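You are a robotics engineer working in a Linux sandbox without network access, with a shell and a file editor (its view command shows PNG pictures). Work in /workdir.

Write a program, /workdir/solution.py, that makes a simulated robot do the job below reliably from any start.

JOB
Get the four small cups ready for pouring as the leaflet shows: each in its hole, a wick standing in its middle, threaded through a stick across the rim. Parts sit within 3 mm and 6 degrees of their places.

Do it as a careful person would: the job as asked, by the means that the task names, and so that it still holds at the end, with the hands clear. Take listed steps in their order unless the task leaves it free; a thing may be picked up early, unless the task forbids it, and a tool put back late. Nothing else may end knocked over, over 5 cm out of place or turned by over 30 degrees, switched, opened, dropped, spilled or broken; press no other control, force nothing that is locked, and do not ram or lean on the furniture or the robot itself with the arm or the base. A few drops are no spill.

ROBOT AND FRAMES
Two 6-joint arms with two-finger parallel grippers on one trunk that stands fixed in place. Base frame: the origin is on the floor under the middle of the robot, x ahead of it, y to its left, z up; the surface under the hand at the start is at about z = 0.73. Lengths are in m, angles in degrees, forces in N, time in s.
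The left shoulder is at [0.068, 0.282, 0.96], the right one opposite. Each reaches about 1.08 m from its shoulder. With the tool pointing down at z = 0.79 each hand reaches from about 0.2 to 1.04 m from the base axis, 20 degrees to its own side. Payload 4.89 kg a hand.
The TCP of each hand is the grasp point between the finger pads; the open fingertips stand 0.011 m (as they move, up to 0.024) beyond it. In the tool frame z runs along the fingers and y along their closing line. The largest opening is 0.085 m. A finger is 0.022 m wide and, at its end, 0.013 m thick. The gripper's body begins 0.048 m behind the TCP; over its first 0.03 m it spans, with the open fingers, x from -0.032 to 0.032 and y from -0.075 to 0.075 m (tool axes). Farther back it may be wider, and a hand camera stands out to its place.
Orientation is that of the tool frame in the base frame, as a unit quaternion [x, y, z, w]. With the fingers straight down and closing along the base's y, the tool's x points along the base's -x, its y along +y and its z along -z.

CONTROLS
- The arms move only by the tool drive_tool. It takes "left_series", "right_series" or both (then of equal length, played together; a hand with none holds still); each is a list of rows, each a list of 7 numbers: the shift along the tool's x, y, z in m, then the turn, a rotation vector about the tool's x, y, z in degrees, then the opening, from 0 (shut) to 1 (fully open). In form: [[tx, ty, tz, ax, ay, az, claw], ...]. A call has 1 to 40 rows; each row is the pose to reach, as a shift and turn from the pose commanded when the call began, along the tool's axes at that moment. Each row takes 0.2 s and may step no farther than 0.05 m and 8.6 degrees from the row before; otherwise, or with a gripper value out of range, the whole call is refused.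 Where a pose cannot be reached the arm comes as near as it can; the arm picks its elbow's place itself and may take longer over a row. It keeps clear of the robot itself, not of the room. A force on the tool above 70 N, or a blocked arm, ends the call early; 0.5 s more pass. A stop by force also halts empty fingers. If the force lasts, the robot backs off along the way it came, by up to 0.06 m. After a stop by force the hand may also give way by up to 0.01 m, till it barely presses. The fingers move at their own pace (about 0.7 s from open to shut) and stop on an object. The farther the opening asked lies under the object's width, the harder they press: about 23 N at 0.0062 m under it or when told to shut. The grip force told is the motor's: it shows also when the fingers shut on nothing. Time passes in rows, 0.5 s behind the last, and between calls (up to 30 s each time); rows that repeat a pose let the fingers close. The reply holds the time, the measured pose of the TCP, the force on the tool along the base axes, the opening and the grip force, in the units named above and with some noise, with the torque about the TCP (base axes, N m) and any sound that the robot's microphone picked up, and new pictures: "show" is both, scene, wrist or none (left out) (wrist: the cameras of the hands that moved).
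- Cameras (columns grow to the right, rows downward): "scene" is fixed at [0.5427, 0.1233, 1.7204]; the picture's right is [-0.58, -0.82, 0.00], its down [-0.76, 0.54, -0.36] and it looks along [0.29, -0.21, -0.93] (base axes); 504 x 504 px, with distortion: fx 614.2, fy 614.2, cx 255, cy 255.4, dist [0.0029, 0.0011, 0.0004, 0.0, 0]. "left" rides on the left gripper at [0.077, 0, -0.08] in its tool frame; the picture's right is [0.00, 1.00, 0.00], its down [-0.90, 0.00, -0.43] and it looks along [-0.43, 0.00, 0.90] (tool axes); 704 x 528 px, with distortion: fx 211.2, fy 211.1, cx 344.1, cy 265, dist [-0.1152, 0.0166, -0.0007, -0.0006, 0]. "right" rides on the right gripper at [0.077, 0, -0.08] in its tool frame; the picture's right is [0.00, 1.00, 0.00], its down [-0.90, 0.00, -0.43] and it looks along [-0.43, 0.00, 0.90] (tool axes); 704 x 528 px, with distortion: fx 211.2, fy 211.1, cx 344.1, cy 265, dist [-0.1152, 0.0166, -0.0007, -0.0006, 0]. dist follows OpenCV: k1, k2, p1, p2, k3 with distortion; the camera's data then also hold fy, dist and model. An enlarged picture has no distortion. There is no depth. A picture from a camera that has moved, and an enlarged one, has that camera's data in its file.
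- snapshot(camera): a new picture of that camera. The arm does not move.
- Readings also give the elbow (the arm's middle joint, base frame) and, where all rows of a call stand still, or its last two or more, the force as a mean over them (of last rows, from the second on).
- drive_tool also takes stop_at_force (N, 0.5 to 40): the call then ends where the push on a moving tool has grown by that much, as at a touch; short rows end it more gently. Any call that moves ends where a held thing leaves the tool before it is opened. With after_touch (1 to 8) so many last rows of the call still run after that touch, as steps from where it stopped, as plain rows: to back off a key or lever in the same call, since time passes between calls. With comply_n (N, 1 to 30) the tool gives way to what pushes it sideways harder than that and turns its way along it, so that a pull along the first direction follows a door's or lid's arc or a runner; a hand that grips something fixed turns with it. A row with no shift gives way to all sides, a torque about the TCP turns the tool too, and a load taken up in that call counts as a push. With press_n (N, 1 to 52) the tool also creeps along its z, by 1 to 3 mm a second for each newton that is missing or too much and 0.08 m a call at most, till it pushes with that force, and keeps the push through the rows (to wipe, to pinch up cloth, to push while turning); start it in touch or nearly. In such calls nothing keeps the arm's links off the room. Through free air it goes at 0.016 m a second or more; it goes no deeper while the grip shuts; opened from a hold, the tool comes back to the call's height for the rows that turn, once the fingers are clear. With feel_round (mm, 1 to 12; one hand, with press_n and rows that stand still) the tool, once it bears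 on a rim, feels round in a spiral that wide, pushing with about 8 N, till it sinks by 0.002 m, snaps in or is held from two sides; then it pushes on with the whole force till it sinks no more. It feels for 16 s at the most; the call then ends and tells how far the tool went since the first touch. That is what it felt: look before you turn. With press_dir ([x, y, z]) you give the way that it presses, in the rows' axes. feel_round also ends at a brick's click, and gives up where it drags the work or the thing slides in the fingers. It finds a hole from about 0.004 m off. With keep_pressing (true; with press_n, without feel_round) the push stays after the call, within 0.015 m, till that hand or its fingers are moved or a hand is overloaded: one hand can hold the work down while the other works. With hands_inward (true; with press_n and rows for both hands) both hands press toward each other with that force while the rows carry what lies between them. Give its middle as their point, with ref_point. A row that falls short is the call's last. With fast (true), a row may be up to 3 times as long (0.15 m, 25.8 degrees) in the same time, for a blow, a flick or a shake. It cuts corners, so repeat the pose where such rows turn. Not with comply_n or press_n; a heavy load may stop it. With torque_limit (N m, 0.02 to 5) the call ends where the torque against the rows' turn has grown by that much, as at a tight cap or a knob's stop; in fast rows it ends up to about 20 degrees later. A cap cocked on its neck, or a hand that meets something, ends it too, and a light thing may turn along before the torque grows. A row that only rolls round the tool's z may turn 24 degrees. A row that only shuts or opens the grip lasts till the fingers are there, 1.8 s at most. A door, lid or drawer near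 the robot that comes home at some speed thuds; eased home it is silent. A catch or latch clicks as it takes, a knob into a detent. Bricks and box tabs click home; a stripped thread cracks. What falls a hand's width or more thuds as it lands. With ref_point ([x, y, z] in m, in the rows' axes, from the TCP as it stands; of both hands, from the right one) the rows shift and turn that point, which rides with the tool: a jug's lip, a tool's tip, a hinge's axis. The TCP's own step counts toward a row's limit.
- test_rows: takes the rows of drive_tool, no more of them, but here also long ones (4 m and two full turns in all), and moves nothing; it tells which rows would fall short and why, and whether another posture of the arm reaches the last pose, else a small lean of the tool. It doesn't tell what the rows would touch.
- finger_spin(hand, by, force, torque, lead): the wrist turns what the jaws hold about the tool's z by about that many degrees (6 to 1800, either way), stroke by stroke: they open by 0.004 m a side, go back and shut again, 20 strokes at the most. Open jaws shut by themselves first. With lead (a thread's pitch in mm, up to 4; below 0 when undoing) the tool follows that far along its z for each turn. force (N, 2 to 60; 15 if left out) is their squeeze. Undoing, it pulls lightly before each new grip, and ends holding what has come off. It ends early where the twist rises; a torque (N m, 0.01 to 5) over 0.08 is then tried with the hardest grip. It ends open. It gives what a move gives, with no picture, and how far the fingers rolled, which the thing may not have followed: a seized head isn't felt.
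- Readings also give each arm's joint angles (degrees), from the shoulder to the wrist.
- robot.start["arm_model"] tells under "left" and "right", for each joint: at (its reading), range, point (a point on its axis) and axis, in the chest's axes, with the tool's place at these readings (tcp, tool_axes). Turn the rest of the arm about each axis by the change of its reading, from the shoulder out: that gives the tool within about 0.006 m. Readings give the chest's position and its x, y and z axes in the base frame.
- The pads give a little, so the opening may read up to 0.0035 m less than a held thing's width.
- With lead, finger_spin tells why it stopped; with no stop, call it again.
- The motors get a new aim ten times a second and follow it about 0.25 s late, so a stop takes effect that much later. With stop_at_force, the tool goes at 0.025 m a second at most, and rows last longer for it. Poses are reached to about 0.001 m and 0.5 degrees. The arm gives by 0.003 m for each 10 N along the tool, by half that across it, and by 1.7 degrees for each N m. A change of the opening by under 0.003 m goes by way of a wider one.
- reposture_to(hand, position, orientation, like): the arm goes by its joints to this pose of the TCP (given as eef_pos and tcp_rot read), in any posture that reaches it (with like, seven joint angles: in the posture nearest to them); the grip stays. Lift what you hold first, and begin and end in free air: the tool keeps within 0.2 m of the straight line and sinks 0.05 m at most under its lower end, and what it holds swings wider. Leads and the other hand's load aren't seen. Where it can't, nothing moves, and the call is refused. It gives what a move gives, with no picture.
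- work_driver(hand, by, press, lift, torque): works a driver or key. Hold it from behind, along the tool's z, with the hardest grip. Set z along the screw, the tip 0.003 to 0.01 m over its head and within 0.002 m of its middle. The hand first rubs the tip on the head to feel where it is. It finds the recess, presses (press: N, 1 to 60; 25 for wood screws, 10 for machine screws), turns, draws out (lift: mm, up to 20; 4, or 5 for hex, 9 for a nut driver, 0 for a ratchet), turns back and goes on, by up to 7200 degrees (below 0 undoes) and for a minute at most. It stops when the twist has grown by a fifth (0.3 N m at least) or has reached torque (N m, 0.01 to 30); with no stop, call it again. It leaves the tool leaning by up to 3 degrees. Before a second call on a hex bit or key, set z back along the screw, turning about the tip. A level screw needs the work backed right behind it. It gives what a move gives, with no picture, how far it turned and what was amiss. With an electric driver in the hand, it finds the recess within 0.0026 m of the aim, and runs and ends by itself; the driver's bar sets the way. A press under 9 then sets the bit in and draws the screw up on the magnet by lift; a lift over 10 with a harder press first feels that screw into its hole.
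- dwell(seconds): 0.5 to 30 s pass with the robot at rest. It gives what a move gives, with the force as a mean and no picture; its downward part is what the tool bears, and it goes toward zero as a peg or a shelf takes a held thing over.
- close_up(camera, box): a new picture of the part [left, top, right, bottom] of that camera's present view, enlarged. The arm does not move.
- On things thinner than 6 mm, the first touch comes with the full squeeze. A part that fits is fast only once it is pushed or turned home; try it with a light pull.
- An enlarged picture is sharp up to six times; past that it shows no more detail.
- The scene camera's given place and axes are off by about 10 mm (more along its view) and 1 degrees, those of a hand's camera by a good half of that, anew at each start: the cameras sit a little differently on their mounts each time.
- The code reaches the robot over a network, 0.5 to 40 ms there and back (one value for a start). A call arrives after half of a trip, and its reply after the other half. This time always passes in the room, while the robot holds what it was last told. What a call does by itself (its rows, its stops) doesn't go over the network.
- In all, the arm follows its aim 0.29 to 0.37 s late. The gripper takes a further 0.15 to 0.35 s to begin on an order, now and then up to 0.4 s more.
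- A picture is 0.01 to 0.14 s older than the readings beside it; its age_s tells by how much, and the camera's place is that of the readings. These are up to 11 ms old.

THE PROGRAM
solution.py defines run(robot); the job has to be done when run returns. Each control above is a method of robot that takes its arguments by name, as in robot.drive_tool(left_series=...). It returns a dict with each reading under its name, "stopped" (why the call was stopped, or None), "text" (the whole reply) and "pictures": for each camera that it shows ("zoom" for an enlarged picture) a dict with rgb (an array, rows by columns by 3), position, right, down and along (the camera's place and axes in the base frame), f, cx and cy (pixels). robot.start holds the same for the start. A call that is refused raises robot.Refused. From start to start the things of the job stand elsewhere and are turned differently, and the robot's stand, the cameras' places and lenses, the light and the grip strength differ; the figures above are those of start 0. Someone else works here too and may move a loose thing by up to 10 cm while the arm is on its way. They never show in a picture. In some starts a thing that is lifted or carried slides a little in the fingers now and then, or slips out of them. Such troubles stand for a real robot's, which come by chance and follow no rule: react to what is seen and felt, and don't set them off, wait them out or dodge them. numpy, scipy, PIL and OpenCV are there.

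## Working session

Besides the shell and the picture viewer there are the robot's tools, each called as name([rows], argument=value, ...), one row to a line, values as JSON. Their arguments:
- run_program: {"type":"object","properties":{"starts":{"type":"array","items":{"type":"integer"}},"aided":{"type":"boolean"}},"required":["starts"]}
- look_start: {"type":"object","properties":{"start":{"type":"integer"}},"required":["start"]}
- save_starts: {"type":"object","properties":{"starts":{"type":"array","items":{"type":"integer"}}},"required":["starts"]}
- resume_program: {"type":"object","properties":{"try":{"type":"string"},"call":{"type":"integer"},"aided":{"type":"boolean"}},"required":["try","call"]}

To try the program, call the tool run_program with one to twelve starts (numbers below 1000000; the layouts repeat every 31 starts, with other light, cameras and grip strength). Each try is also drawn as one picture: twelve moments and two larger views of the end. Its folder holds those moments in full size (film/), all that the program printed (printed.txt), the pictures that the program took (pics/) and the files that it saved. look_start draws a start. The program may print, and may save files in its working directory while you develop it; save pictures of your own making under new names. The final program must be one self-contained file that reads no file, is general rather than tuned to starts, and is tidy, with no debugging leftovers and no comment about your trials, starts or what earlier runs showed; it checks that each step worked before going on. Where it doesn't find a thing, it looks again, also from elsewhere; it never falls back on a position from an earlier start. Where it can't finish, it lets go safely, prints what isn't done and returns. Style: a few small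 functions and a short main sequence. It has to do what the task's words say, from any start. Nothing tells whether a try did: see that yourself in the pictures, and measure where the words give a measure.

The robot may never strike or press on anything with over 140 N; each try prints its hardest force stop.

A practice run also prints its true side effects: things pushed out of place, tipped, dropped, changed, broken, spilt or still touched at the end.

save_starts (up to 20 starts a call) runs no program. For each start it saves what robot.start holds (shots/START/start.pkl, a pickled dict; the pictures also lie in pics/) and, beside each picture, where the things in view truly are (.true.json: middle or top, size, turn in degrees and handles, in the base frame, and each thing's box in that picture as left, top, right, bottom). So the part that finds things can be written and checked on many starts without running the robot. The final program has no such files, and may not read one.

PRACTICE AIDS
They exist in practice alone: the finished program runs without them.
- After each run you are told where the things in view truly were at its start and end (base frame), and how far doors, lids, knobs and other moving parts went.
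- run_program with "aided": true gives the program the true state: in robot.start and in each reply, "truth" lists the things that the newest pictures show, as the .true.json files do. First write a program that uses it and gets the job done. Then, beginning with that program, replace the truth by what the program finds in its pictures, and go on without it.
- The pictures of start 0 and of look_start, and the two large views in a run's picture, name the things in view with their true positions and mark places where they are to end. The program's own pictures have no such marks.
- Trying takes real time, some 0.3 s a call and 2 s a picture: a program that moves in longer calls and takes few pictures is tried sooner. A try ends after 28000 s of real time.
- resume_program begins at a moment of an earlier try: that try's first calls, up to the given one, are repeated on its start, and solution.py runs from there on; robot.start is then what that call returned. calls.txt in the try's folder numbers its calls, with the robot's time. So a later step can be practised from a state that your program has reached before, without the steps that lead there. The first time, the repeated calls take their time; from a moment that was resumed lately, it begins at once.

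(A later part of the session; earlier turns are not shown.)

View /workdir/v/a.png

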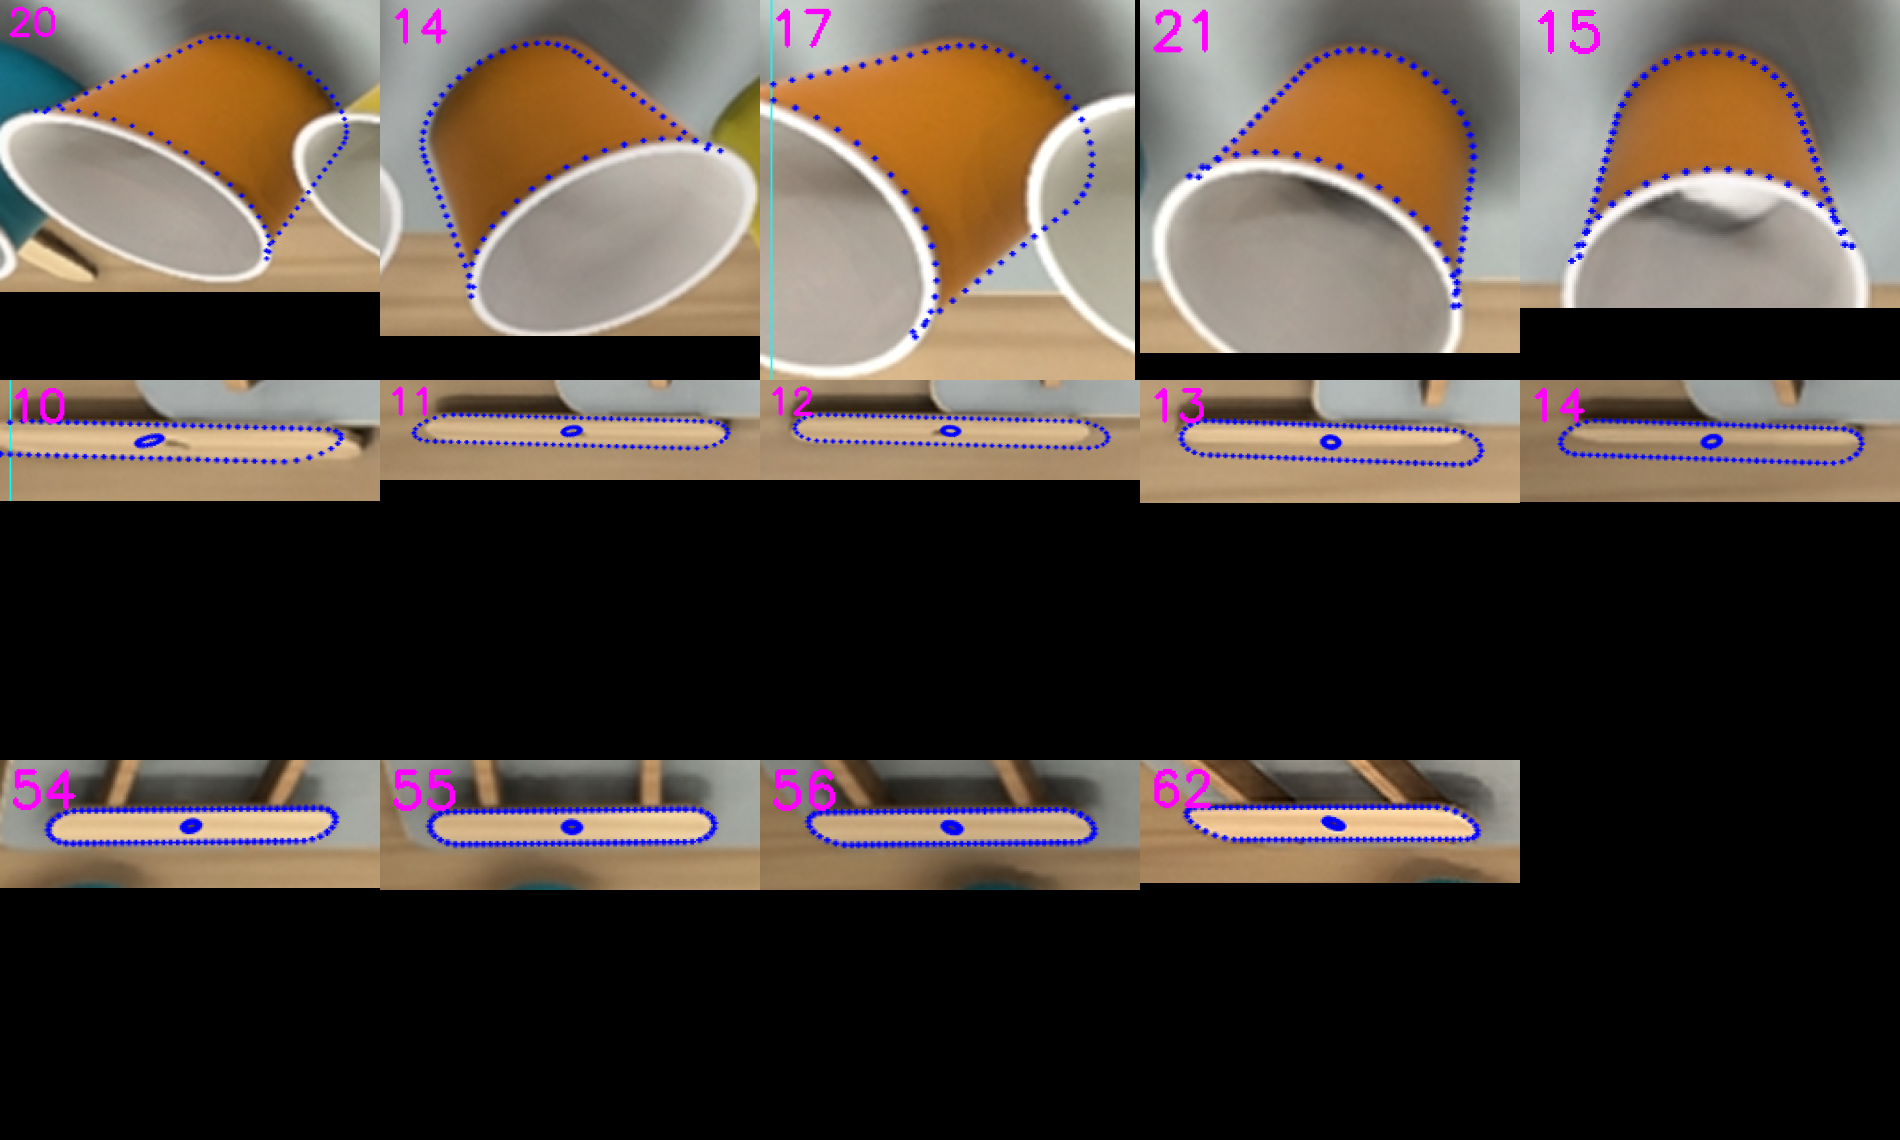

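```bash
cd /workdir && ./build.sh && wc -l src/*.py && cat src/10_base.py src/20_view.py
```

```text
1610 solution.py
  285 src/10_base.py
  210 src/20_view.py
  273 src/30_things.py
  100 src/40_find.py
  298 src/50_bench.py
  157 src/60_plan.py
  195 src/70_do.py
 1518 total
"""Get four paper cups ready for pouring: cups into the holder, a wick into each, a stick over each wick.

Lengths are in metres, angles in degrees, and a pose is a 4 x 4 matrix in the base frame.
"""
import copy
import functools
import itertools
from collections import namedtuple

import cv2
import numpy as np
from scipy.spatial.transform import Rotation

UP = np.array([0.0, 0.0, 1.0])


class Setback(Exception):
    """A step did not work out."""


# ---------------------------------------------------------------- geometry

def shift(x=0.0, y=0.0, z=0.0):
    pose = np.eye(4)
    pose[:3, 3] = x, y, z
    return pose


def turn(x=0.0, y=0.0, z=0.0):
    """The pose that turns by a rotation vector."""
    pose = np.eye(4)
    pose[:3, :3] = cv2.Rodrigues(np.radians([x, y, z]))[0]
    return pose


def rotation_vector(pose):
    return Rotation.from_matrix(pose[:3, :3]).as_rotvec(degrees=True)


def inverse(pose):
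    return np.linalg.inv(pose)


def apply(pose, points):
    return points @ pose[:3, :3].T + pose[:3, 3]


def placed(pose, position):
    """The same orientation at another position."""
    return shift(*(position - pose[:3, 3])) @ pose


def nudged(pose, change):
    """A pose shifted by change[:3] and turned about its origin by change[3:] radians, in base axes."""
    return placed(turn(*np.degrees(change[3:])) @ pose, pose[:3, 3] + change[:3])


def difference(pose, other):
    """The change that nudges another pose into a pose."""
    return np.r_[(pose - other)[:3, 3], np.radians(rotation_vector(pose @ inverse(other)))]


def unit(vectors):
    return vectors / (np.linalg.norm(vectors, axis=-1, keepdims=True) + 1e-12)


def angle_between(a, b):
    return np.degrees(np.arccos(np.clip(unit(a) @ unit(b), -1, 1)))


def heading(vector):
    return np.degrees(np.arctan2(vector[1], vector[0]))


def wrapped(angle, period=360):
    return (angle + period / 2) % period - period / 2


def apart(a, b):
    """The level distance between two poses."""
    return np.linalg.norm(a[:2, 3] - b[:2, 3])


def ring(radius, z=0.0, count=48):
    """Points on a level circle about the z axis, and the outward direction at each."""
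    angles = (np.arange(count) + 0.5) * 2 * np.pi / count
    outward = np.c_[np.cos(angles), np.sin(angles), np.zeros(count)]
    return radius * outward + z * UP, outward


def block(half_x, half_y, low, high):
    """The corners of a box about the z axis."""
    return np.array(list(itertools.product((-half_x, half_x), (-half_y, half_y), (low, high))))


# ---------------------------------------------------------------- the arms

FULL_OPENING = 0.085
POINTING_DOWN = turn(y=180)
CAMERA_MOUNT = shift(0.077, 0, -0.08) @ turn(z=90) @ turn(x=-25.5)
SHOULDERS = {"left": np.array([0.06, 0.42, 0.96]), "right": np.array([0.06, -0.42, 0.96])}
TOOL_LENGTH, WRIST_OFFSET, WRIST_LINK, LONGEST_STRETCH, DEEPEST_DIP = 0.242, 0.134, 0.1, 0.806, 0.05


def tool_frame(yaw=0.0, pitch=0.0):
    """Fingers down with the camera behind them, facing along yaw and swung forward by pitch."""
    return turn(z=yaw) @ POINTING_DOWN @ turn(y=-pitch)


def yaw_and_lean(pose):
    """Split a tool's orientation into its yaw and the lean that follows, as a rotation vector."""
    axis = -pose[:3, 2]
    lean = unit(np.cross(UP, axis)) * angle_between(UP, axis)
    return heading(-(turn(*-lean) @ pose)[:3, 0]), lean


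def straight_way(start, goal, step):
    """Tool poses along a straight line; the yaw never passes round behind the wrist."""
    (yaw0, lean0), (yaw1, lean1) = yaw_and_lean(start), yaw_and_lean(goal)
    travel, swing = goal[:3, 3] - start[:3, 3], np.hypot(yaw1 - yaw0, np.linalg.norm(lean1 - lean0))
    count = int(max(np.linalg.norm(travel) / step, swing / 7.5)) + 1
    return [placed(turn(*(lean0 + t * (lean1 - lean0))) @ tool_frame(yaw0 + t * (yaw1 - yaw0)),
                   start[:3, 3] + t * travel) for t in np.arange(1, count + 1) / count]


def way_out(tool):
    """The most upward direction in which open fingers slide off what lies between them."""
    return unit(UP - tool[2, 1] * tool[:3, 1])


def fingertip(width):
    """How far the fingertips stand beyond the TCP at an opening."""
    return np.sqrt(0.0575 ** 2 - (width / 2 - 0.0057) ** 2) - 0.033


def finger_parts(width):
    """The fingers and their links as wedges of eight corners each, in the tool frame."""
    gap, tip = width / 2, fingertip(width)
    slices = [(tip, 0.011, gap, gap + 0.008), (tip - 0.004, 0.011, gap, gap + 0.008),
              (tip - 0.007, 0.011, gap, gap + 0.014), (tip - 0.036, 0.011, gap, gap + 0.016),
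              (tip - 0.041, 0.02, gap, gap + 0.033), (-0.05, 0.02, gap, 0.075)]
    return [np.array([[x, side * y, z] for z, half, inner, outer in pair
                      for x in (-half, half) for y in (inner, outer)])
            for side in (-1, 1) for pair in zip(slices, slices[1:])]


def skin(corners, spacing):
    """Points all over the faces of a wedge or box of eight corners."""
    points = corners.reshape(2, 2, 2, 3)
    for axis in range(3):
        count = int(np.linalg.norm(np.diff(points, axis=axis), axis=-1).max() / spacing) + 2
        points = np.linspace(points.take(0, axis), points.take(1, axis), count, axis=axis)
    on_face = np.ones(points.shape[:3], bool)
    on_face[1:-1, 1:-1, 1:-1] = False
    return points[on_face]


GRIPPER_BODY = np.r_[skin(block(0.036, 0.078, -0.08, -0.047), 0.02), skin(block(0.045, 0.045, -0.17, -0.08), 0.045),
                     skin(block(0.04, 0.03, -0.12, -0.062) + [0.068, 0, 0], 0.02),
                     skin(block(0.06, 0.06, -0.3, -0.17), 0.065)]


@functools.cache
def gripper_points(width):
    fingers = [skin(part, 0.0058 if part[:, 2].min() > -0.03 else 0.02) for part in finger_parts(width)]
    return np.unique(np.concatenate([*fingers, GRIPPER_BODY]).round(5), axis=0)


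class Hand:
    """One arm with its gripper and its camera."""

    def __init__(self, robot, side):
        self.robot, self.side, self.sign = robot, side, np.sign(SHOULDERS[side][1])
        self.reply = robot.start
        self.commanded = self.pose
        self.lens = robot.start["pictures"][side]
        self.asked_width = min(self.width, FULL_OPENING)
        self.mount_error, self.calibrated = np.eye(4), False
        self.place_errors = []
        self.load, self.load_in_tool, self.grip = None, None, None

    @property
    def width(self):
        return self.reply[self.side + "_width"]

    @property
    def pose(self):
        rotation = Rotation.from_quat(self.reply[self.side + "_tcp_rot"]).as_rotvec(degrees=True)
        return shift(*self.reply[self.side + "_eef_pos"]) @ turn(*rotation)

    @property
    def outline(self):
        """Points on the gripper and on what it holds, in the tool frame."""
        points = gripper_points(round(self.asked_width, 3))
        return points if self.load is None else np.r_[points, apply(self.load_in_tool, self.load.hull)]

    def facing(self, position):
        """The yaw in which the arm points at a position."""
        return heading(position - SHOULDERS[self.side])

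    def reaches(self, pose):
        wrist = pose[:3, 3] - TOOL_LENGTH * pose[:3, 2] - SHOULDERS[self.side]
        aside = np.arcsin(min(1.0, WRIST_OFFSET / np.hypot(*wrist[:2]))) * self.sign
        swing = np.arctan2(wrist[1], wrist[0]) + aside
        ahead, across = np.array([np.cos(swing), np.sin(swing), 0]), np.array([-np.sin(swing), np.cos(swing), 0])
        link = unit(np.cross(pose[:3, 2], across))
        forearm_end = wrist - WRIST_LINK * link
        return (0.3 < np.hypot(forearm_end @ ahead, forearm_end[2]) < LONGEST_STRETCH and forearm_end[2] > -DEEPEST_DIP
                and angle_between(link, -pose[:3, 0]) < 150 and abs(yaw_and_lean(pose)[0]) < 165)

    def drive(self, poses, width=None, **options):
        """Play tool poses as rows, and tell whether they were stopped early.

        Rows count from the commanded pose. The joints' friction leaves each reading a little off it, so its
        estimate follows the readings only in part, unless the arm has set it anew.
        """
        widths = np.broadcast_to(self.asked_width if width is None else width, len(poses))
        steps, self.asked_width = inverse(self.commanded) @ poses, widths[-1]
        rows = [np.r_[step[:3, 3], rotation_vector(step), np.clip(width / FULL_OPENING, 0, 1)].tolist()
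                for step, width in zip(steps, widths)]
        try:
            self.reply = self.robot.drive_tool(**{self.side + "_series": rows}, **options)
        except self.robot.Refused as refusal:
            raise Setback(f"a move of the {self.side} hand was refused: {refusal}") from None
        miss = difference(self.pose, poses[-1])
        anew = self.reply["stopped"] or "press_n" in options or np.linalg.norm(miss[:3]) > 0.004
        self.commanded = self.pose if anew else nudged(poses[-1], miss / 4)
        return bool(self.reply["stopped"])

    def follow(self, goals, step, width=None, **options):
        """Go through the goals in turn and come to rest at the last; tell whether a stop came first."""
        legs = zip((self.commanded, *goals), goals)
        way = [pose for start, goal in legs for pose in straight_way(start, goal, step)]
        parts = [way[first:first + 38] for first in range(0, len(way), 38)]
        return any(self.drive(rows + rows[-1:] * 2, width, **options) for rows in parts)

    def move(self, *goals, width=None):
        if self.follow(goals, 0.045, width):
            raise Setback(f"the {self.side} hand was stopped: {self.reply['stopped']}")

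    def feel_towards(self, goal, step=0.004):
        """Go slowly to a goal, and tell whether a touch ended the way."""
        return self.follow([goal], step, stop_at_force=2.0)

    def settle(self, goal, point, tolerance):
        """Come down to a goal afresh until a point that rides on the tool is well over its place."""
        for _ in range(6):
            if apart(self.pose @ point, goal @ point) < tolerance:
                break
            self.move(shift(z=0.002) @ goal, goal)

    def set_width(self, width):
        self.drive([self.commanded] * 3, width)

    def close_to(self, width, steps):
        """Close the fingers, the last of the way in small steps so as not to dent a soft thing."""
        if steps > 1:
            self.drive([self.commanded] * steps, np.linspace(width + 0.007, width, steps))
        self.set_width(width)

    def pinches(self):
        """Whether something keeps the fingers from closing; a soft thing may take a second reading to feel."""
        for _ in range(2):
            if (self.width > self.asked_width + 0.0012
                    or self.asked_width > 0 and self.reply[self.side + "_gripper_force"] > 0.35):
                return True
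            self.set_width(self.asked_width)
        return False

    def photograph(self, points):
        """An enlarged picture from the hand's camera that takes in the points."""
        seen = apply(inverse(self.pose @ CAMERA_MOUNT @ self.mount_error), points)
        seen[:, 2] = np.maximum(seen[:, 2], 0.02)
        lens, size = self.lens, np.array(self.lens["rgb"].shape[1::-1])
        matrix = np.array([[lens["f"], 0, lens["cx"]], [0, lens.get("fy", lens["f"]), lens["cy"]], [0, 0, 1]])
        pixels = cv2.projectPoints(seen, np.zeros(3), np.zeros(3), matrix, lens.get("dist"))[0][:, 0]
        middle = np.clip((pixels.min(0) + pixels.max(0)) / 2, size / 8, size * 7 / 8)
        half = np.maximum(np.ptp(pixels, axis=0) / 2, size / 12)
        box = np.r_[np.maximum(middle - half, 0), np.minimum(middle + half, size)]
        picture = self.robot.close_up(camera=self.side, box=[int(v) for v in box])["pictures"]["zoom"]
        axes = Rotation.from_matrix(np.c_[picture["right"], picture["down"], picture["along"]])
        camera = shift(*picture["position"]) @ turn(*axes.as_rotvec(degrees=True))
        self.place_errors.append((camera @ inverse(CAMERA_MOUNT) - self.pose)[:3, 3])
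        camera = shift(*-np.median(self.place_errors, axis=0)) @ camera
        return View(picture, self, camera @ inverse(CAMERA_MOUNT))


# ---------------------------------------------------------------- pictures

class View:
    """An undistorted picture from a hand's camera, with the tool's pose at that moment."""

    def __init__(self, picture, hand, tool):
        self.hand, self.tool = hand, tool
        self.focal, self.centre = picture["f"], np.array([picture["cx"], picture["cy"]])
        rgb = picture["rgb"].astype(np.float32)
        self.image = cv2.GaussianBlur(rgb / np.float32(np.percentile(rgb, 70) + 1), (0, 0), 0.7)
        self.hidden_below = np.full(rgb.shape[:2], np.inf, np.float32)
        self.hidden_below[3:-3, 3:-3] = 0
        for part in finger_parts(hand.width):
            self.hide(apply(tool, part), 0.001 if hand.calibrated else 0.008)

    @property
    def camera(self):
        return self.tool @ CAMERA_MOUNT @ self.hand.mount_error

    @property
    def eye(self):
        return self.camera[:3, 3]

    @property
    def clear(self):
        return np.uint8(self.hidden_below == 0)

    def pixels(self, points):
        seen = apply(inverse(self.camera), points)
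        return seen[..., :2] / np.maximum(seen[..., 2:], 0.01) * self.focal + self.centre

    def pixel_size(self, points):
        return apply(inverse(self.camera), points)[..., 2] / self.focal

    def outline(self, points):
        return cv2.convexHull(np.clip(self.pixels(points), -5000, 5000).round().astype(np.int32))

    def hide(self, corners, margin, window=None):
        """Leave out of account what a convex body covers below its top, but for a window in it."""
        grown = (corners[:, None] + block(margin, margin, -margin, margin)).reshape(-1, 3)
        cover = cv2.fillConvexPoly(np.zeros_like(self.hidden_below), self.outline(grown), corners[:, 2].max())
        if window is not None:
            cv2.fillConvexPoly(cover, self.outline(window), 0)
        self.hidden_below = np.maximum(self.hidden_below, cover)

    def sees(self, points):
        column, row = np.clip(self.pixels(points).round(), 0, np.array(self.image.shape[1::-1]) - 1).astype(int).T
        return points[:, 2] > self.hidden_below[row, column]

    def colours(self, pixels):
        """The colours at a two-dimensional array of pixels."""
        found = cv2.remap(self.image, pixels.astype(np.float32), None, cv2.INTER_LINEAR,
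                          borderMode=cv2.BORDER_REPLICATE)
        return found.reshape(*pixels.shape[:2], -1)

    def onto_level(self, points, z):
        """Where the lines of sight through points meet a level plane."""
        sight = points - self.eye
        return self.eye + sight * (z - self.eye[2]) / sight[..., 2:]

    def with_image(self, image):
        other = copy.copy(self)
        other.image = image
        return other


def saturated(contrast):
    return contrast ** 2 / (contrast ** 2 + 0.06 ** 2)


def find_edges(view, thing, pose, reach):
    """Look across each edge of a thing for the picture's edge, about as far as reach.

    A thing's tint asks for edges whose inside holds more of that colour mix; without one, any edge will do.
    Gives the points, their normals, the offsets found, the edges' strengths and the pixel size.
    """
    points, normals = thing.edges(apply(inverse(pose), view.eye))
    points, normals = apply(pose, points), normals @ pose[:3, :3].T
    seen = view.sees(points)
    points, normals = points[seen], normals[seen]
    if not len(points):
        return points, normals, np.zeros(0), np.zeros(0), np.zeros(0)
    pixel = view.pixel_size(points)
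    steps, reach = np.linspace(-3, 3, 37), np.maximum(reach, pixel)
    middle = view.pixels(points)[:, None]
    across = (view.pixels(points + 1e-4 * normals)[:, None] - middle) / 1e-4
    line = middle + across * (reach[:, None] * steps)[..., None]
    span = across * np.maximum(1.1 * pixel, reach / 8)[:, None, None]
    inner, outer = view.colours(line - span), view.colours(line + span)
    if thing.tint is None:
        contrast = np.linalg.norm(inner - outer, axis=2) / np.sqrt(3)
    else:
        contrast = np.maximum((inner - outer) @ np.array(thing.tint), 0)
    contrast = contrast / (0.3 + 0.7 * inner.mean(axis=(1, 2)))[:, None]
    before, here, after = contrast[:, :-2], contrast[:, 1:-1], contrast[:, 2:]
    strength = saturated(here) * (here >= before) * (here >= after)
    best = np.arange(len(points)), np.argmax(strength * np.exp(-steps[1:-1] ** 2 / 2), axis=1)
    between = (before - after)[best] / np.minimum(2 * (before + after - 2 * here)[best], -1e-6)
    offsets = (steps[1:-1][best[1]] + np.clip(between, -0.5, 0.5) / 6) * reach
    return points, normals, offsets, strength[best], pixel


def robust_step(rows, offsets, strengths, pixel, reach, prior, slack):
    """The change that explains the offsets best, heeding no stray ones; slack ties it to a prior."""
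    change = np.zeros(rows.shape[1])
    scale, hold = np.maximum(reach / 2, pixel / 2), 1 / np.square(slack)
    for _ in range(4):
        weights = strengths / (1 + ((offsets - rows @ change) / scale) ** 2) / (2 * np.maximum(reach / 2, pixel)) ** 2
        change = np.linalg.solve(rows.T * weights @ rows + np.diag(hold), rows.T * weights @ offsets + hold * prior)
    return change


def motion_rows(points, normals, pivot):
    """How a small shift and a small turn about a pivot move edges along their normals."""
    return np.c_[normals, np.cross(points - pivot, normals)]


FREE = (0.02, 0.02, 0.02, 0.3, 0.3, 0.3)
LEVEL = (0.02, 0.02, 1e-6, 1e-6, 1e-6, 0.3)
STANDING = (0.01, 0.01, 0.002, 0.1, 0.1, 0.01)
UPRIGHT = (0.01, 0.01, 1e-4, 0.002, 0.002, 0.01)


def fit(thing, pose, views, reach, finest=0.0003, slack=FREE):
    """Draw a pose onto the edges in the views, looking ever less far for them."""
    total = np.zeros(6)
    for distance in np.geomspace(reach, finest, 4 + int(2 * np.log2(reach / finest))):
        found = [find_edges(view, thing, pose, distance) for view in views]
        points, normals, offsets, strengths, pixel = map(np.concatenate, zip(*found))
        change = robust_step(motion_rows(points, normals, pose[:3, 3]), offsets, strengths, pixel,
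                             distance, -total, slack)
        pose, total = nudged(pose, change), total + change
    return pose


def support(thing, pose, views):
    """The share of a thing's edges in view that the pictures bear out, and the number of those edges."""
    found = [find_edges(view, thing, pose, 0.0005) for view in views]
    _, _, offsets, strengths, pixel = map(np.concatenate, zip(*found))
    borne_out = strengths * np.exp(-(offsets / np.maximum(0.0006, pixel)) ** 2)
    return borne_out.sum() / max(len(offsets), 40), len(offsets)


class Area:
    """A level grid of cells about a centre; rows run along x and columns along y."""

    def __init__(self, centre, half, step):
        self.centre, self.half, self.step = np.array(centre), half, step
        self.corner = self.centre - [*half, 0]
        self.shape = [int(2 * length / step) + 1 for length in half]

    def raised(self, rise, step=0.002):
        return Area(self.centre + rise * UP, self.half, step)

    def resample(self, view, image, rise=0.0):
        """An image of a view as seen from straight above, with zeros where the view shows nothing."""
        lens = np.array([[view.focal, 0, view.centre[0]], [0, view.focal, view.centre[1]], [0, 0, 1]])
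        cells = np.c_[[0, self.step, 0, 0], [self.step, 0, 0, 0], [*self.corner + rise * UP, 1]]
        return cv2.warpPerspective(image, lens @ inverse(view.camera)[:3] @ cells, self.shape[::-1],
                                   flags=cv2.INTER_LINEAR | cv2.WARP_INVERSE_MAP)

    def peaks(self, scores, count, spacing):
        """The cells and positions of the highest scores, no two nearer than spacing."""
        scores, found, gap = scores.copy(), [], int(spacing / self.step)
        for _ in range(count):
            row, column = np.unravel_index(np.argmax(scores), scores.shape)
            found.append(((row, column), self.corner + self.step * np.array([row, column, 0])))
            scores[max(row - gap, 0):row + gap + 1, max(column - gap, 0):column + gap + 1] = -np.inf
        return found


def match_outline(view, thing, area, yaws, count):
    """The likeliest level poses of a thing, from sliding its outline over the view as seen from above."""
    plan = cv2.GaussianBlur(area.resample(view, view.image @ np.float32(thing.tint)), (0, 0), 1.2)
    slopes = np.stack(np.gradient(plan)) * cv2.erode(area.resample(view, view.clear), np.ones((9, 9)))
    slopes /= np.linalg.norm(slopes, axis=0) + 0.012
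    maps = []
    for yaw in yaws:
        pose = shift(*area.centre) @ turn(z=yaw)
        points, normals = thing.edges(apply(inverse(pose), view.eye))
        on_plan = view.onto_level(apply(pose, points), area.centre[2])
        inward = unit(view.onto_level(apply(pose, points - 1e-4 * normals), area.centre[2]) - on_plan)
        cells = np.round((on_plan - area.centre)[:, :2] / area.step).astype(int)
        size = np.abs(cells).max(axis=0)
        kernels = np.zeros((2, *(2 * size + 1)), np.float32)
        for axis in (0, 1):
            np.add.at(kernels[axis], tuple((cells + size).T), inward[:, axis] / len(cells))
        maps.append(sum(cv2.filter2D(slopes[axis], -1, kernels[axis], borderType=cv2.BORDER_CONSTANT)
                        for axis in (0, 1)))
    best = np.argmax(maps, axis=0)
    return [shift(*position) @ turn(z=yaws[best[cell]])
            for cell, position in area.peaks(np.max(maps, axis=0), count, 0.02)]


def calibrate(hand, holder, views, doubt=0.008):
    """Find how the hand's camera really sits on its mount, from views of the holder's holes."""
    pose, total = holder.pose, np.zeros(12)
    slack = (0.02, 0.02, 0.02, 1e-6, 1e-6, 0.1, 0.01, 0.01, 0.01, 0.02, 0.02, 0.02)
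    for reach in np.geomspace(doubt, 0.0003, 14):
        found = []
        for view in views:
            points, normals, *rest = find_edges(view, holder, pose, reach)
            of_camera = motion_rows(points, normals, view.eye) @ np.kron(np.eye(2), view.camera[:3, :3])
            found.append((np.c_[motion_rows(points, normals, pose[:3, 3]), -of_camera], *rest))
        change = robust_step(*map(np.concatenate, zip(*found)), reach, -total, slack)
        pose, total = nudged(pose, change[:6]), total + change
        hand.mount_error = hand.mount_error @ nudged(np.eye(4), change[6:])
    return pose
```

```bash
cd /workdir && cat src/30_things.py src/40_find.py
```

```text
# ---------------------------------------------------------------- the things

def rim_edges(points, outward, eye):
    """Level edges, with their normals across the line of sight."""
    normals = unit(np.cross(points - eye, np.cross(UP, outward)))
    return points, normals * np.sign(eye[2] - points[:, 2:])


def tube_edges(points, tangents, radius, eye):
    """Both flanks of a round tube."""
    normals = unit(np.cross(points - eye, tangents))
    return np.r_[points + radius * normals, points - radius * normals], np.r_[normals, -normals]


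def rounded_outline(half_x, half_y, radius, z, spacing):
    """Points along a level rectangle with round corners, and the outward direction at each."""
    corners, outward = ring(radius, z, 4 * max(int(radius / spacing * 1.6), 1))
    parts = [(corners + np.sign(outward) * [half_x - radius, half_y - radius, 0], outward)]
    for (x, y), length, out in (((1, 0), half_y, half_x), ((0, 1), half_x, half_y)):
        along = np.arange(radius - length + spacing / 2, length - radius, spacing)[:, None]
        for normal in np.array([[x, y, 0.0], [-x, -y, 0.0]]):
            parts.append((along * [y, x, 0] + out * normal + z * UP, np.ones_like(along) * normal))
    return joined(*parts)


def joined(*parts):
    return tuple(map(np.concatenate, zip(*parts)))


def chosen(part, keep):
    return part[0][keep], part[1][keep]


def faces(part, eye):
    """Which points of an outline have their outer side towards the eye."""
    return np.sum((eye - part[0]) * part[1], axis=1) > 0


def outside(excess):
    """The signed distance to a solid, given how far points exceed each of its half sizes."""
    return np.linalg.norm(np.maximum(excess, 0), axis=-1) + np.minimum(excess.max(axis=-1), 0)


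def box_distance(points, half_x, half_y, low, high):
    return outside(np.abs(points - UP * (low + high) / 2) - [half_x, half_y, (high - low) / 2])


def cone_distance(points, low_radius, high_radius, height):
    radius = np.interp(points[:, 2], [0, height], [low_radius, high_radius])
    return outside(np.c_[np.hypot(*points[:, :2].T) - radius, np.abs(points[:, 2] - height / 2) - height / 2])


Grip = namedtuple("Grip", "tool opening squeeze cost")
ALL_ROUND = [turn(z=angle) for angle in range(0, 360, 15)]


def both_ways(*angles):
    return sorted({sign * angle for angle in angles for sign in (1, -1)}, key=abs)


def pivot(height, angle):
    """A turn about the closing line of fingers that hold a thing at a height."""
    return shift(z=height) @ turn(y=angle) @ shift(z=-height)


class Thing:
    """A rigid thing. In its own frame it has edges(eye), distance(points) and points on its hull.

    A loose thing also has grips, the spins that leave it looking the same, the attitudes in which it rests,
    the jolts by which it may have shifted, the rise of its place over the bottom of a hole, and the heights over
    its place (stops) at which it is looked at, at which it is aimed for the last time, and down to which it is lowered.
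    """
    tint, slack, held_slack = None, FREE, (0.01, 0.01, 0.01, 0.1, 0.1, 0.1)
    doubtful, plain, jolts = 0.4, 0.62, [np.eye(4)]

    def __init__(self, pose=None):
        self.pose, self.examined = pose, False

    @property
    def position(self):
        return self.pose[:3, 3]

    @property
    def body(self):
        return apply(self.pose, self.hull)

    @property
    def middle(self):
        return self.body.mean(axis=0)

    def clearance(self, points):
        return self.distance((points - self.position) @ self.pose[:3, :3])

    def overlaps(self, points):
        """Whether it shares any ground with the hull of some points, as seen from above."""
        hulls = [cv2.convexHull(np.float32(1000 * corners[:, :2])) for corners in (self.body, points)]
        return cv2.intersectConvexConvex(*hulls)[0] > 0


class Holder(Thing):
    """The origin is the middle of its top; the row of holes runs along y."""
    name, tint, slack = "holder", (1.0, -0.8, 0.0), LEVEL
    half, height, hole_radius, hole_depth = (0.043, 0.168), 0.028, 0.0271, 0.0199
    holes = [shift(y=0.083 * k) for k in (1.5, 0.5, -0.5, -1.5)]
    hull = block(*half, -height, 0)

    def edges(self, eye):
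        border = rounded_outline(*self.half, 0.012, 0, 0.006)
        points, outward = ring(self.hole_radius)
        holes = [(apply(hole, points), -outward) for hole in self.holes]
        return rim_edges(*joined(chosen(border, ~faces(border, eye)), *holes), eye)

    def distance(self, points):
        return box_distance(points, *self.half, -self.height, 0)


class Board(Thing):
    """The origin is the middle of its top; it carries two rails."""
    name, tint = "board", (-1.0, 0.0, 1.0)
    half, height = (0.105, 0.305), 0.009
    rails = [shift(0, -0.213), shift(0, -0.267)]
    rail_size = (0.088, 0.003, 0, 0.012)

    def edges(self, eye):
        return rim_edges(*rounded_outline(self.half[0] - 0.001, self.half[1] - 0.001, 0.012, 0, 0.008), eye)

    def distance(self, points):
        return np.min([box_distance(points, *self.half, -self.height, 0)]
                      + [box_distance(points - rail[:3, 3], *self.rail_size) for rail in self.rails], axis=0)


class Leaflet(Thing):
    """The origin is the middle of its lower edge; it leans back towards x."""
    name, tint = "leaflet", (-0.3, 0.0, 1.0)
    half_width, length, lean = 0.21, 0.32, turn(y=35)

    def edges(self, eye):
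        along, upward = np.linspace(-self.half_width, self.half_width, 50), np.linspace(0, 0.09, 15)
        points = np.r_[np.outer(along, [0, 1, 0]), np.outer(upward, UP) + [0, self.half_width, 0],
                       np.outer(upward, UP) - [0, self.half_width, 0]]
        tangents = np.repeat([[0, -1, 0], [0, 0, -1], [0, 0, 1]], [50, 15, 15], axis=0)
        points = apply(self.lean, points)
        return points, unit(np.cross(points - eye, apply(self.lean, tangents)))

    def distance(self, points):
        points = apply(inverse(self.lean), points) - [0.06, 0, 0]
        return box_distance(points, 0.06, self.half_width, -0.06, self.length)


class Cup(Thing):
    """The origin is the middle of its foot; z points to the mouth."""
    height, foot_radius, wall_radius, rim_radius, bead, floor = 0.062, 0.0225, 0.0287, 0.0297, 0.0011, 0.005
    hull = np.r_[ring(foot_radius, 0, 16)[0], ring(rim_radius + bead, height, 16)[0]]
    spins, rise, stops, tolerance = ALL_ROUND, 0.0, (0.03, 0.005, -0.003), 0.002
    firm_width, narrowing = 0.0577, 1.0
    jolts = [pivot(0.062, angle) @ shift(z=slide) for angle in both_ways(0, 10, 22, 40) for slide in both_ways(0, 0.008)]
    attitudes = [np.eye(4)] + [turn(z=yaw) @ turn(y=84) for yaw in range(0, 360, 30)]
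    grips = [Grip(shift(z=0.062) @ tool_frame(0, swing), 0.073, 0.054, abs(swing) / 30)
             for swing in both_ways(0, 10, 20, 30)]
    grips += [Grip(shift(z=0.056) @ tool_frame(0, swing), 0.076, 0.0535, abs(swing) / 30)
              for swing in both_ways(38, 45, 60, 75, 90, 105, 115)]
    grips += [Grip(shift(z=0.04) @ tool_frame(0, swing), 0.076, 0.051, 5) for swing in both_ways(90, 105, 120, 135)]

    def __init__(self, colour, pose=None):
        super().__init__(pose)
        self.colour, self.name = colour, colour + " cup"

    def outer_wall(self, eye):
        """The wall's two flanks, and which points of a ring lie on the side that is seen."""
        slope = (self.wall_radius - self.foot_radius) / self.height
        spread = np.arccos(np.clip((self.foot_radius + slope * eye[2]) / np.hypot(*eye[:2]), -1, 1))
        angles = np.repeat(np.arctan2(eye[1], eye[0]) + spread * np.array([-1, 1]), 14)
        outward, z = np.c_[np.cos(angles), np.sin(angles), 0 * angles], np.tile(np.linspace(0.002, 0.056, 14), 2)
        flanks = outward * (self.foot_radius + slope * z[:, None]) + np.outer(z, UP), unit(outward - slope * UP)
        return chosen(flanks, np.full(28, 0.3 < spread < 2.8)), ring(1)[1] @ unit(eye * [1, 1, 0]) > np.cos(spread)

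    def through_mouth(self, points, eye):
        """How far from the axis the lines of sight to points pass the mouth."""
        if eye[2] <= self.height:
            return np.full(len(points), np.inf)
        crossing = points + (eye - points) * (self.height - points[:, 2:]) / (eye[2] - points[:, 2:])
        return np.hypot(*crossing[:, :2].T)

    def edges(self, eye):
        flanks, front = self.outer_wall(eye)
        wall = joined(flanks, chosen(rim_edges(*ring(self.foot_radius), eye), front | (eye[2] < 0)))
        points, outward = ring(self.rim_radius, self.height - self.bead)
        rim = tube_edges(points, np.cross(UP, outward), self.bead, eye)
        points, normals = joined(chosen(wall, self.through_mouth(wall[0], eye) > self.rim_radius + 2 * self.bead),
                                 chosen(rim, np.tile(front | (eye[2] > self.height), 2)))
        return points * [1, self.narrowing, 1], normals

    def distance(self, points):
        return cone_distance(points, self.foot_radius, self.rim_radius + self.bead / 2, self.height)

    @property
    def mouth(self):
        return apply(self.pose, ring(self.rim_radius - self.bead, self.height)[0])


class CupPaint(Cup):
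    """The coloured part of a cup alone."""
    tint = (1.0,)

    def edges(self, eye):
        flanks, front = self.outer_wall(eye)
        foot = rim_edges(*ring(self.foot_radius), eye)
        lip = rim_edges(*ring(self.rim_radius, self.height - 2 * self.bead), eye)
        return joined(flanks, chosen((foot[0], foot[1] * -np.sign(foot[1][:, 2:])), front),
                      chosen((lip[0], lip[1] * np.sign(lip[1][:, 2:])), front))


class Wick(Thing):
    """The origin is the middle of its tab's underside; z runs along the stem."""
    name, slack, held_slack = "wick", STANDING, (0.001, 0.001, 0.001, 0.03, 0.03, 0.01)
    length, radius, tab_radius = 0.09, 0.00125, 0.0088
    hull = np.r_[ring(tab_radius, 0, 8)[0], ring(radius, length / 2, 4)[0], ring(radius, length, 4)[0]]
    spins, rise, stops, tolerance = ALL_ROUND, Cup.floor, (0.066, 0.004, -0.007), 0.0018
    attitudes = [np.eye(4)]
    jolts = [pivot(0.075, angle) for angle in both_ways(0, 3, 6, 10, 14, 19, 25)]
    grips = [Grip(shift(z=0.09) @ tool_frame(0, swing), 0.018, 0.0, abs(swing) / 30)
             for swing in (0, -10, 10, -20, -28, -36)]

    def edges(self, eye):
        stem = tube_edges(np.outer(np.linspace(0.008, self.length - 0.002, 36), UP), UP, self.radius, eye)
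        sight = unit(self.length * UP - eye)
        onward = np.tile(unit(UP - sight[2] * sight), (4, 1))
        tip = (self.length - self.radius) * UP + self.radius * onward, onward
        return joined(stem, tip, rim_edges(*ring(self.tab_radius, 0.0005, 32), eye))

    def distance(self, points):
        return np.minimum(cone_distance(points, self.radius, self.radius, self.length),
                          cone_distance(points, self.tab_radius, self.tab_radius, 0.001))


def tip_grip(point, swing, opening, squeeze, cost):
    """A grip that brings the lowest part of the fingertips to a point."""
    tool = tool_frame(0, swing)
    lowest = np.array([0.011 * np.sign(swing), 0, fingertip(opening)])
    return Grip(placed(tool, point - apply(tool, lowest)), opening, squeeze, cost)


class Stick(Thing):
    """The origin is the middle of its hole; x runs along it and z is up."""
    name, plain = "stick", 0.75
    half, thickness, hole_radius = (0.0503, 0.009), 0.003, 0.0026
    hull = np.r_[rounded_outline(*half, half[1], -thickness / 2, 0.005)[0],
                 rounded_outline(*half, half[1], thickness / 2, 0.005)[0]]
    top = rounded_outline(*half, half[1], thickness / 2, 0.0025)
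    spins, rise, stops, tolerance = [np.eye(4), turn(z=180)], Cup.height + thickness / 2, (0.046, 0.037, 0.0), 0.0026
    jolts = [shift(x=slide) @ turn(y=angle)
             for angle in both_ways(0, 14) for slide in both_ways(0, 0.006, 0.012, 0.018, 0.025)]
    attitudes = [turn(z=yaw) for yaw in (0, 30, -30, 60, -60, 90)]
    grips = [tip_grip(np.array([along, 0, -depth]), swing, opening, 0.012,
                      abs(swing) / 20 + abs(along) / 0.025 + (0.004 - depth) * 100 + (0.028 - opening) * 60)
             for along in both_ways(0, 0.01, 0.02, 0.03, 0.038) for swing in both_ways(0, 8, 16, 24, 32)
             for depth in (0.004, 0.0015) for opening in (0.028, 0.023)]
    presses = [tip_grip(np.array([across, 0, 0.0015]), swing, 0.04, 0.04, 0)
               for swing in both_ways(0, 12, 24) for across in both_ways(0, 0.003, 0.006)]

    def edges(self, eye):
        points, outward = ring(self.hole_radius, self.thickness / 2, 20)
        return rim_edges(*joined(self.top, (points, -outward)), eye)

    def distance(self, points):
        return box_distance(points, *self.half, -self.thickness / 2, self.thickness / 2)


class LitStick(Stick):
    """A stick that lies in the light, and so is paler than what is round it."""
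    tint = (1.0, 0.0, 0.0)


# ---------------------------------------------------------------- finding the things

CUP_HUES = {"orange": (29, 11, 0.64), "green": (84, 19, 0.42), "blue": (192, 22, 0.42), "yellow": (51, 11, 0.45)}


def best_fit(thing, starts, views, reach, enough=1.0, **options):
    """Of the fits from several starts the one with the most evidence, as (supported share, pose)."""
    most, best = -np.inf, (0.0, None)
    for start in starts:
        pose = fit(thing, start, views, reach, **options)
        share, count = support(thing, pose, views)
        evidence = (share - 0.3) * max(count, 40)
        if evidence > most:
            most, best = evidence, (share, pose)
        if best[0] > enough:
            break
    return best


def coincide(thing, other):
    return type(thing) is type(other) and np.mean(other.clearance(thing.body) < 0.005) > 0.3


def distinct(kind, candidates, least):
    """Things at the well supported poses among (support, pose) pairs; no two fill the same room."""
    things = []
    for share, pose in sorted(candidates, key=lambda pair: -pair[0]):
        thing = kind(pose)
        if share > least and not any(coincide(thing, other) for other in things):
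            things.append(thing)
    return things


def painted(view, colour):
    """The view with an image of how much each pixel looks like the paint of a cup."""
    middle, spread, least = CUP_HUES[colour]
    hue, saturation, value = cv2.split(cv2.cvtColor(view.image, cv2.COLOR_RGB2HSV))
    likeness = np.exp(-((hue - middle) / spread) ** 4) * np.clip((saturation - least) / 0.16 + 0.5, 0, 1)
    return view.with_image(cv2.GaussianBlur(likeness * (value > 0.15), (0, 0), 1.0))


def find_cup(colour, views, area):
    """The cup of a colour, standing or lying, or None."""
    paints, area = [painted(view, colour) for view in views], area.raised(Cup.height / 2)
    plans = [cv2.GaussianBlur(area.resample(view, view.image), (0, 0), 0.012 / area.step) for view in paints]
    attitudes = Cup.attitudes + [turn(y=180)]
    for cell, position in area.peaks(sum(plans), 3, 0.04):
        telling = np.argsort([-plan[cell] for plan in plans])[:5]
        onward = unit(sum(unit(position - views[k].eye) for k in telling) * [1, 1, 0])
        starts = [shift(*position + depth * onward) @ attitude @ shift(z=-Cup.height / 2)
                  for depth in (0.014, 0) for attitude in attitudes]
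        share, pose = best_fit(CupPaint(colour), starts, [paints[k] for k in telling], 0.012, 0.65, finest=0.001)
        if share > 0.35:
            return Cup(colour, fit(Cup(colour), pose, [views[k] for k in telling], 0.001))
    return None


def find_sticks(lookouts, views, area):
    """The sticks that lie on the table, the board or its rails."""
    stick, area, candidates = LitStick(), area.raised(0.012), []
    for view in lookouts:
        for guess in match_outline(view, stick, area, np.arange(-90, 90, 5), 6):
            if any(share > 0.5 and np.linalg.norm(np.subtract(*view.pixels(np.array([pose, guess])[:, :3, 3])))
                   * view.pixel_size(guess[:3, 3]) < 0.008 for share, pose in candidates):
                continue
            starts = [placed(guess, view.onto_level(guess[:3, 3], area.centre[2] + rise) - UP * stick.thickness / 2)
                      for rise in (0.0, -0.009, 0.011)]
            candidates.append(best_fit(stick, starts, views, 0.003, 0.65))
    return distinct(Stick, candidates, 0.55)


def upright_ridges(view, level):
    """An image of how much each pixel looks like part of a thin upright stem that stands on a level."""
    pixels = np.stack(np.meshgrid(*map(np.arange, view.clear.shape[::-1])), axis=-1)
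    sights = np.dstack([(pixels - view.centre) / view.focal, np.ones(view.clear.shape)]) @ view.camera[:3, :3].T
    points = view.eye + sights * (level + Wick.length / 2 - view.eye[2]) / np.minimum(sights[..., 2:], -0.1)
    across = view.pixels(points + 2.2 * Wick.radius * unit(np.cross(sights, UP))) - pixels
    left, right = (view.image - view.colours(pixels + side * across) for side in (-1, 1))
    return np.float32(saturated(np.sqrt(np.maximum(np.mean(left * right, axis=2), 0))) * view.clear)


def find_wicks(views, area):
    """The wicks that stand on the table or the board."""
    wick, rises = Wick(), np.linspace(0.015, Wick.length - 0.003, 16)
    ridges = [upright_ridges(view, area.centre[2]) for view in views]
    shown = sum(np.sqrt(np.mean([area.resample(view, image, rise) for rise in rises], axis=0))
                for view, image in zip(views, ridges))
    looks = sum(area.resample(view, np.float32(view.clear), wick.length / 2) for view in views)
    candidates = [best_fit(wick, [shift(*position + rise * UP) for rise in (Board.height, 0)], views, 0.001, 0.55,
                           slack=(0.01, 0.01, 0.001, 0.03, 0.03, 0.03))
                  for _, position in area.peaks(shown / (looks + 1), 28, 0.012)]
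    return distinct(Wick, candidates, 0.45)


def find_level(thing, lookouts, views, area, reach, slack=LEVEL):
    """The best supported pose of a big thing that stands level in an area, as (support, pose)."""
    starts = [pose for view in lookouts for pose in match_outline(view, thing, area, np.arange(-45, 46, 2), 2)]
    return best_fit(thing, starts, views, reach, slack=slack)
```

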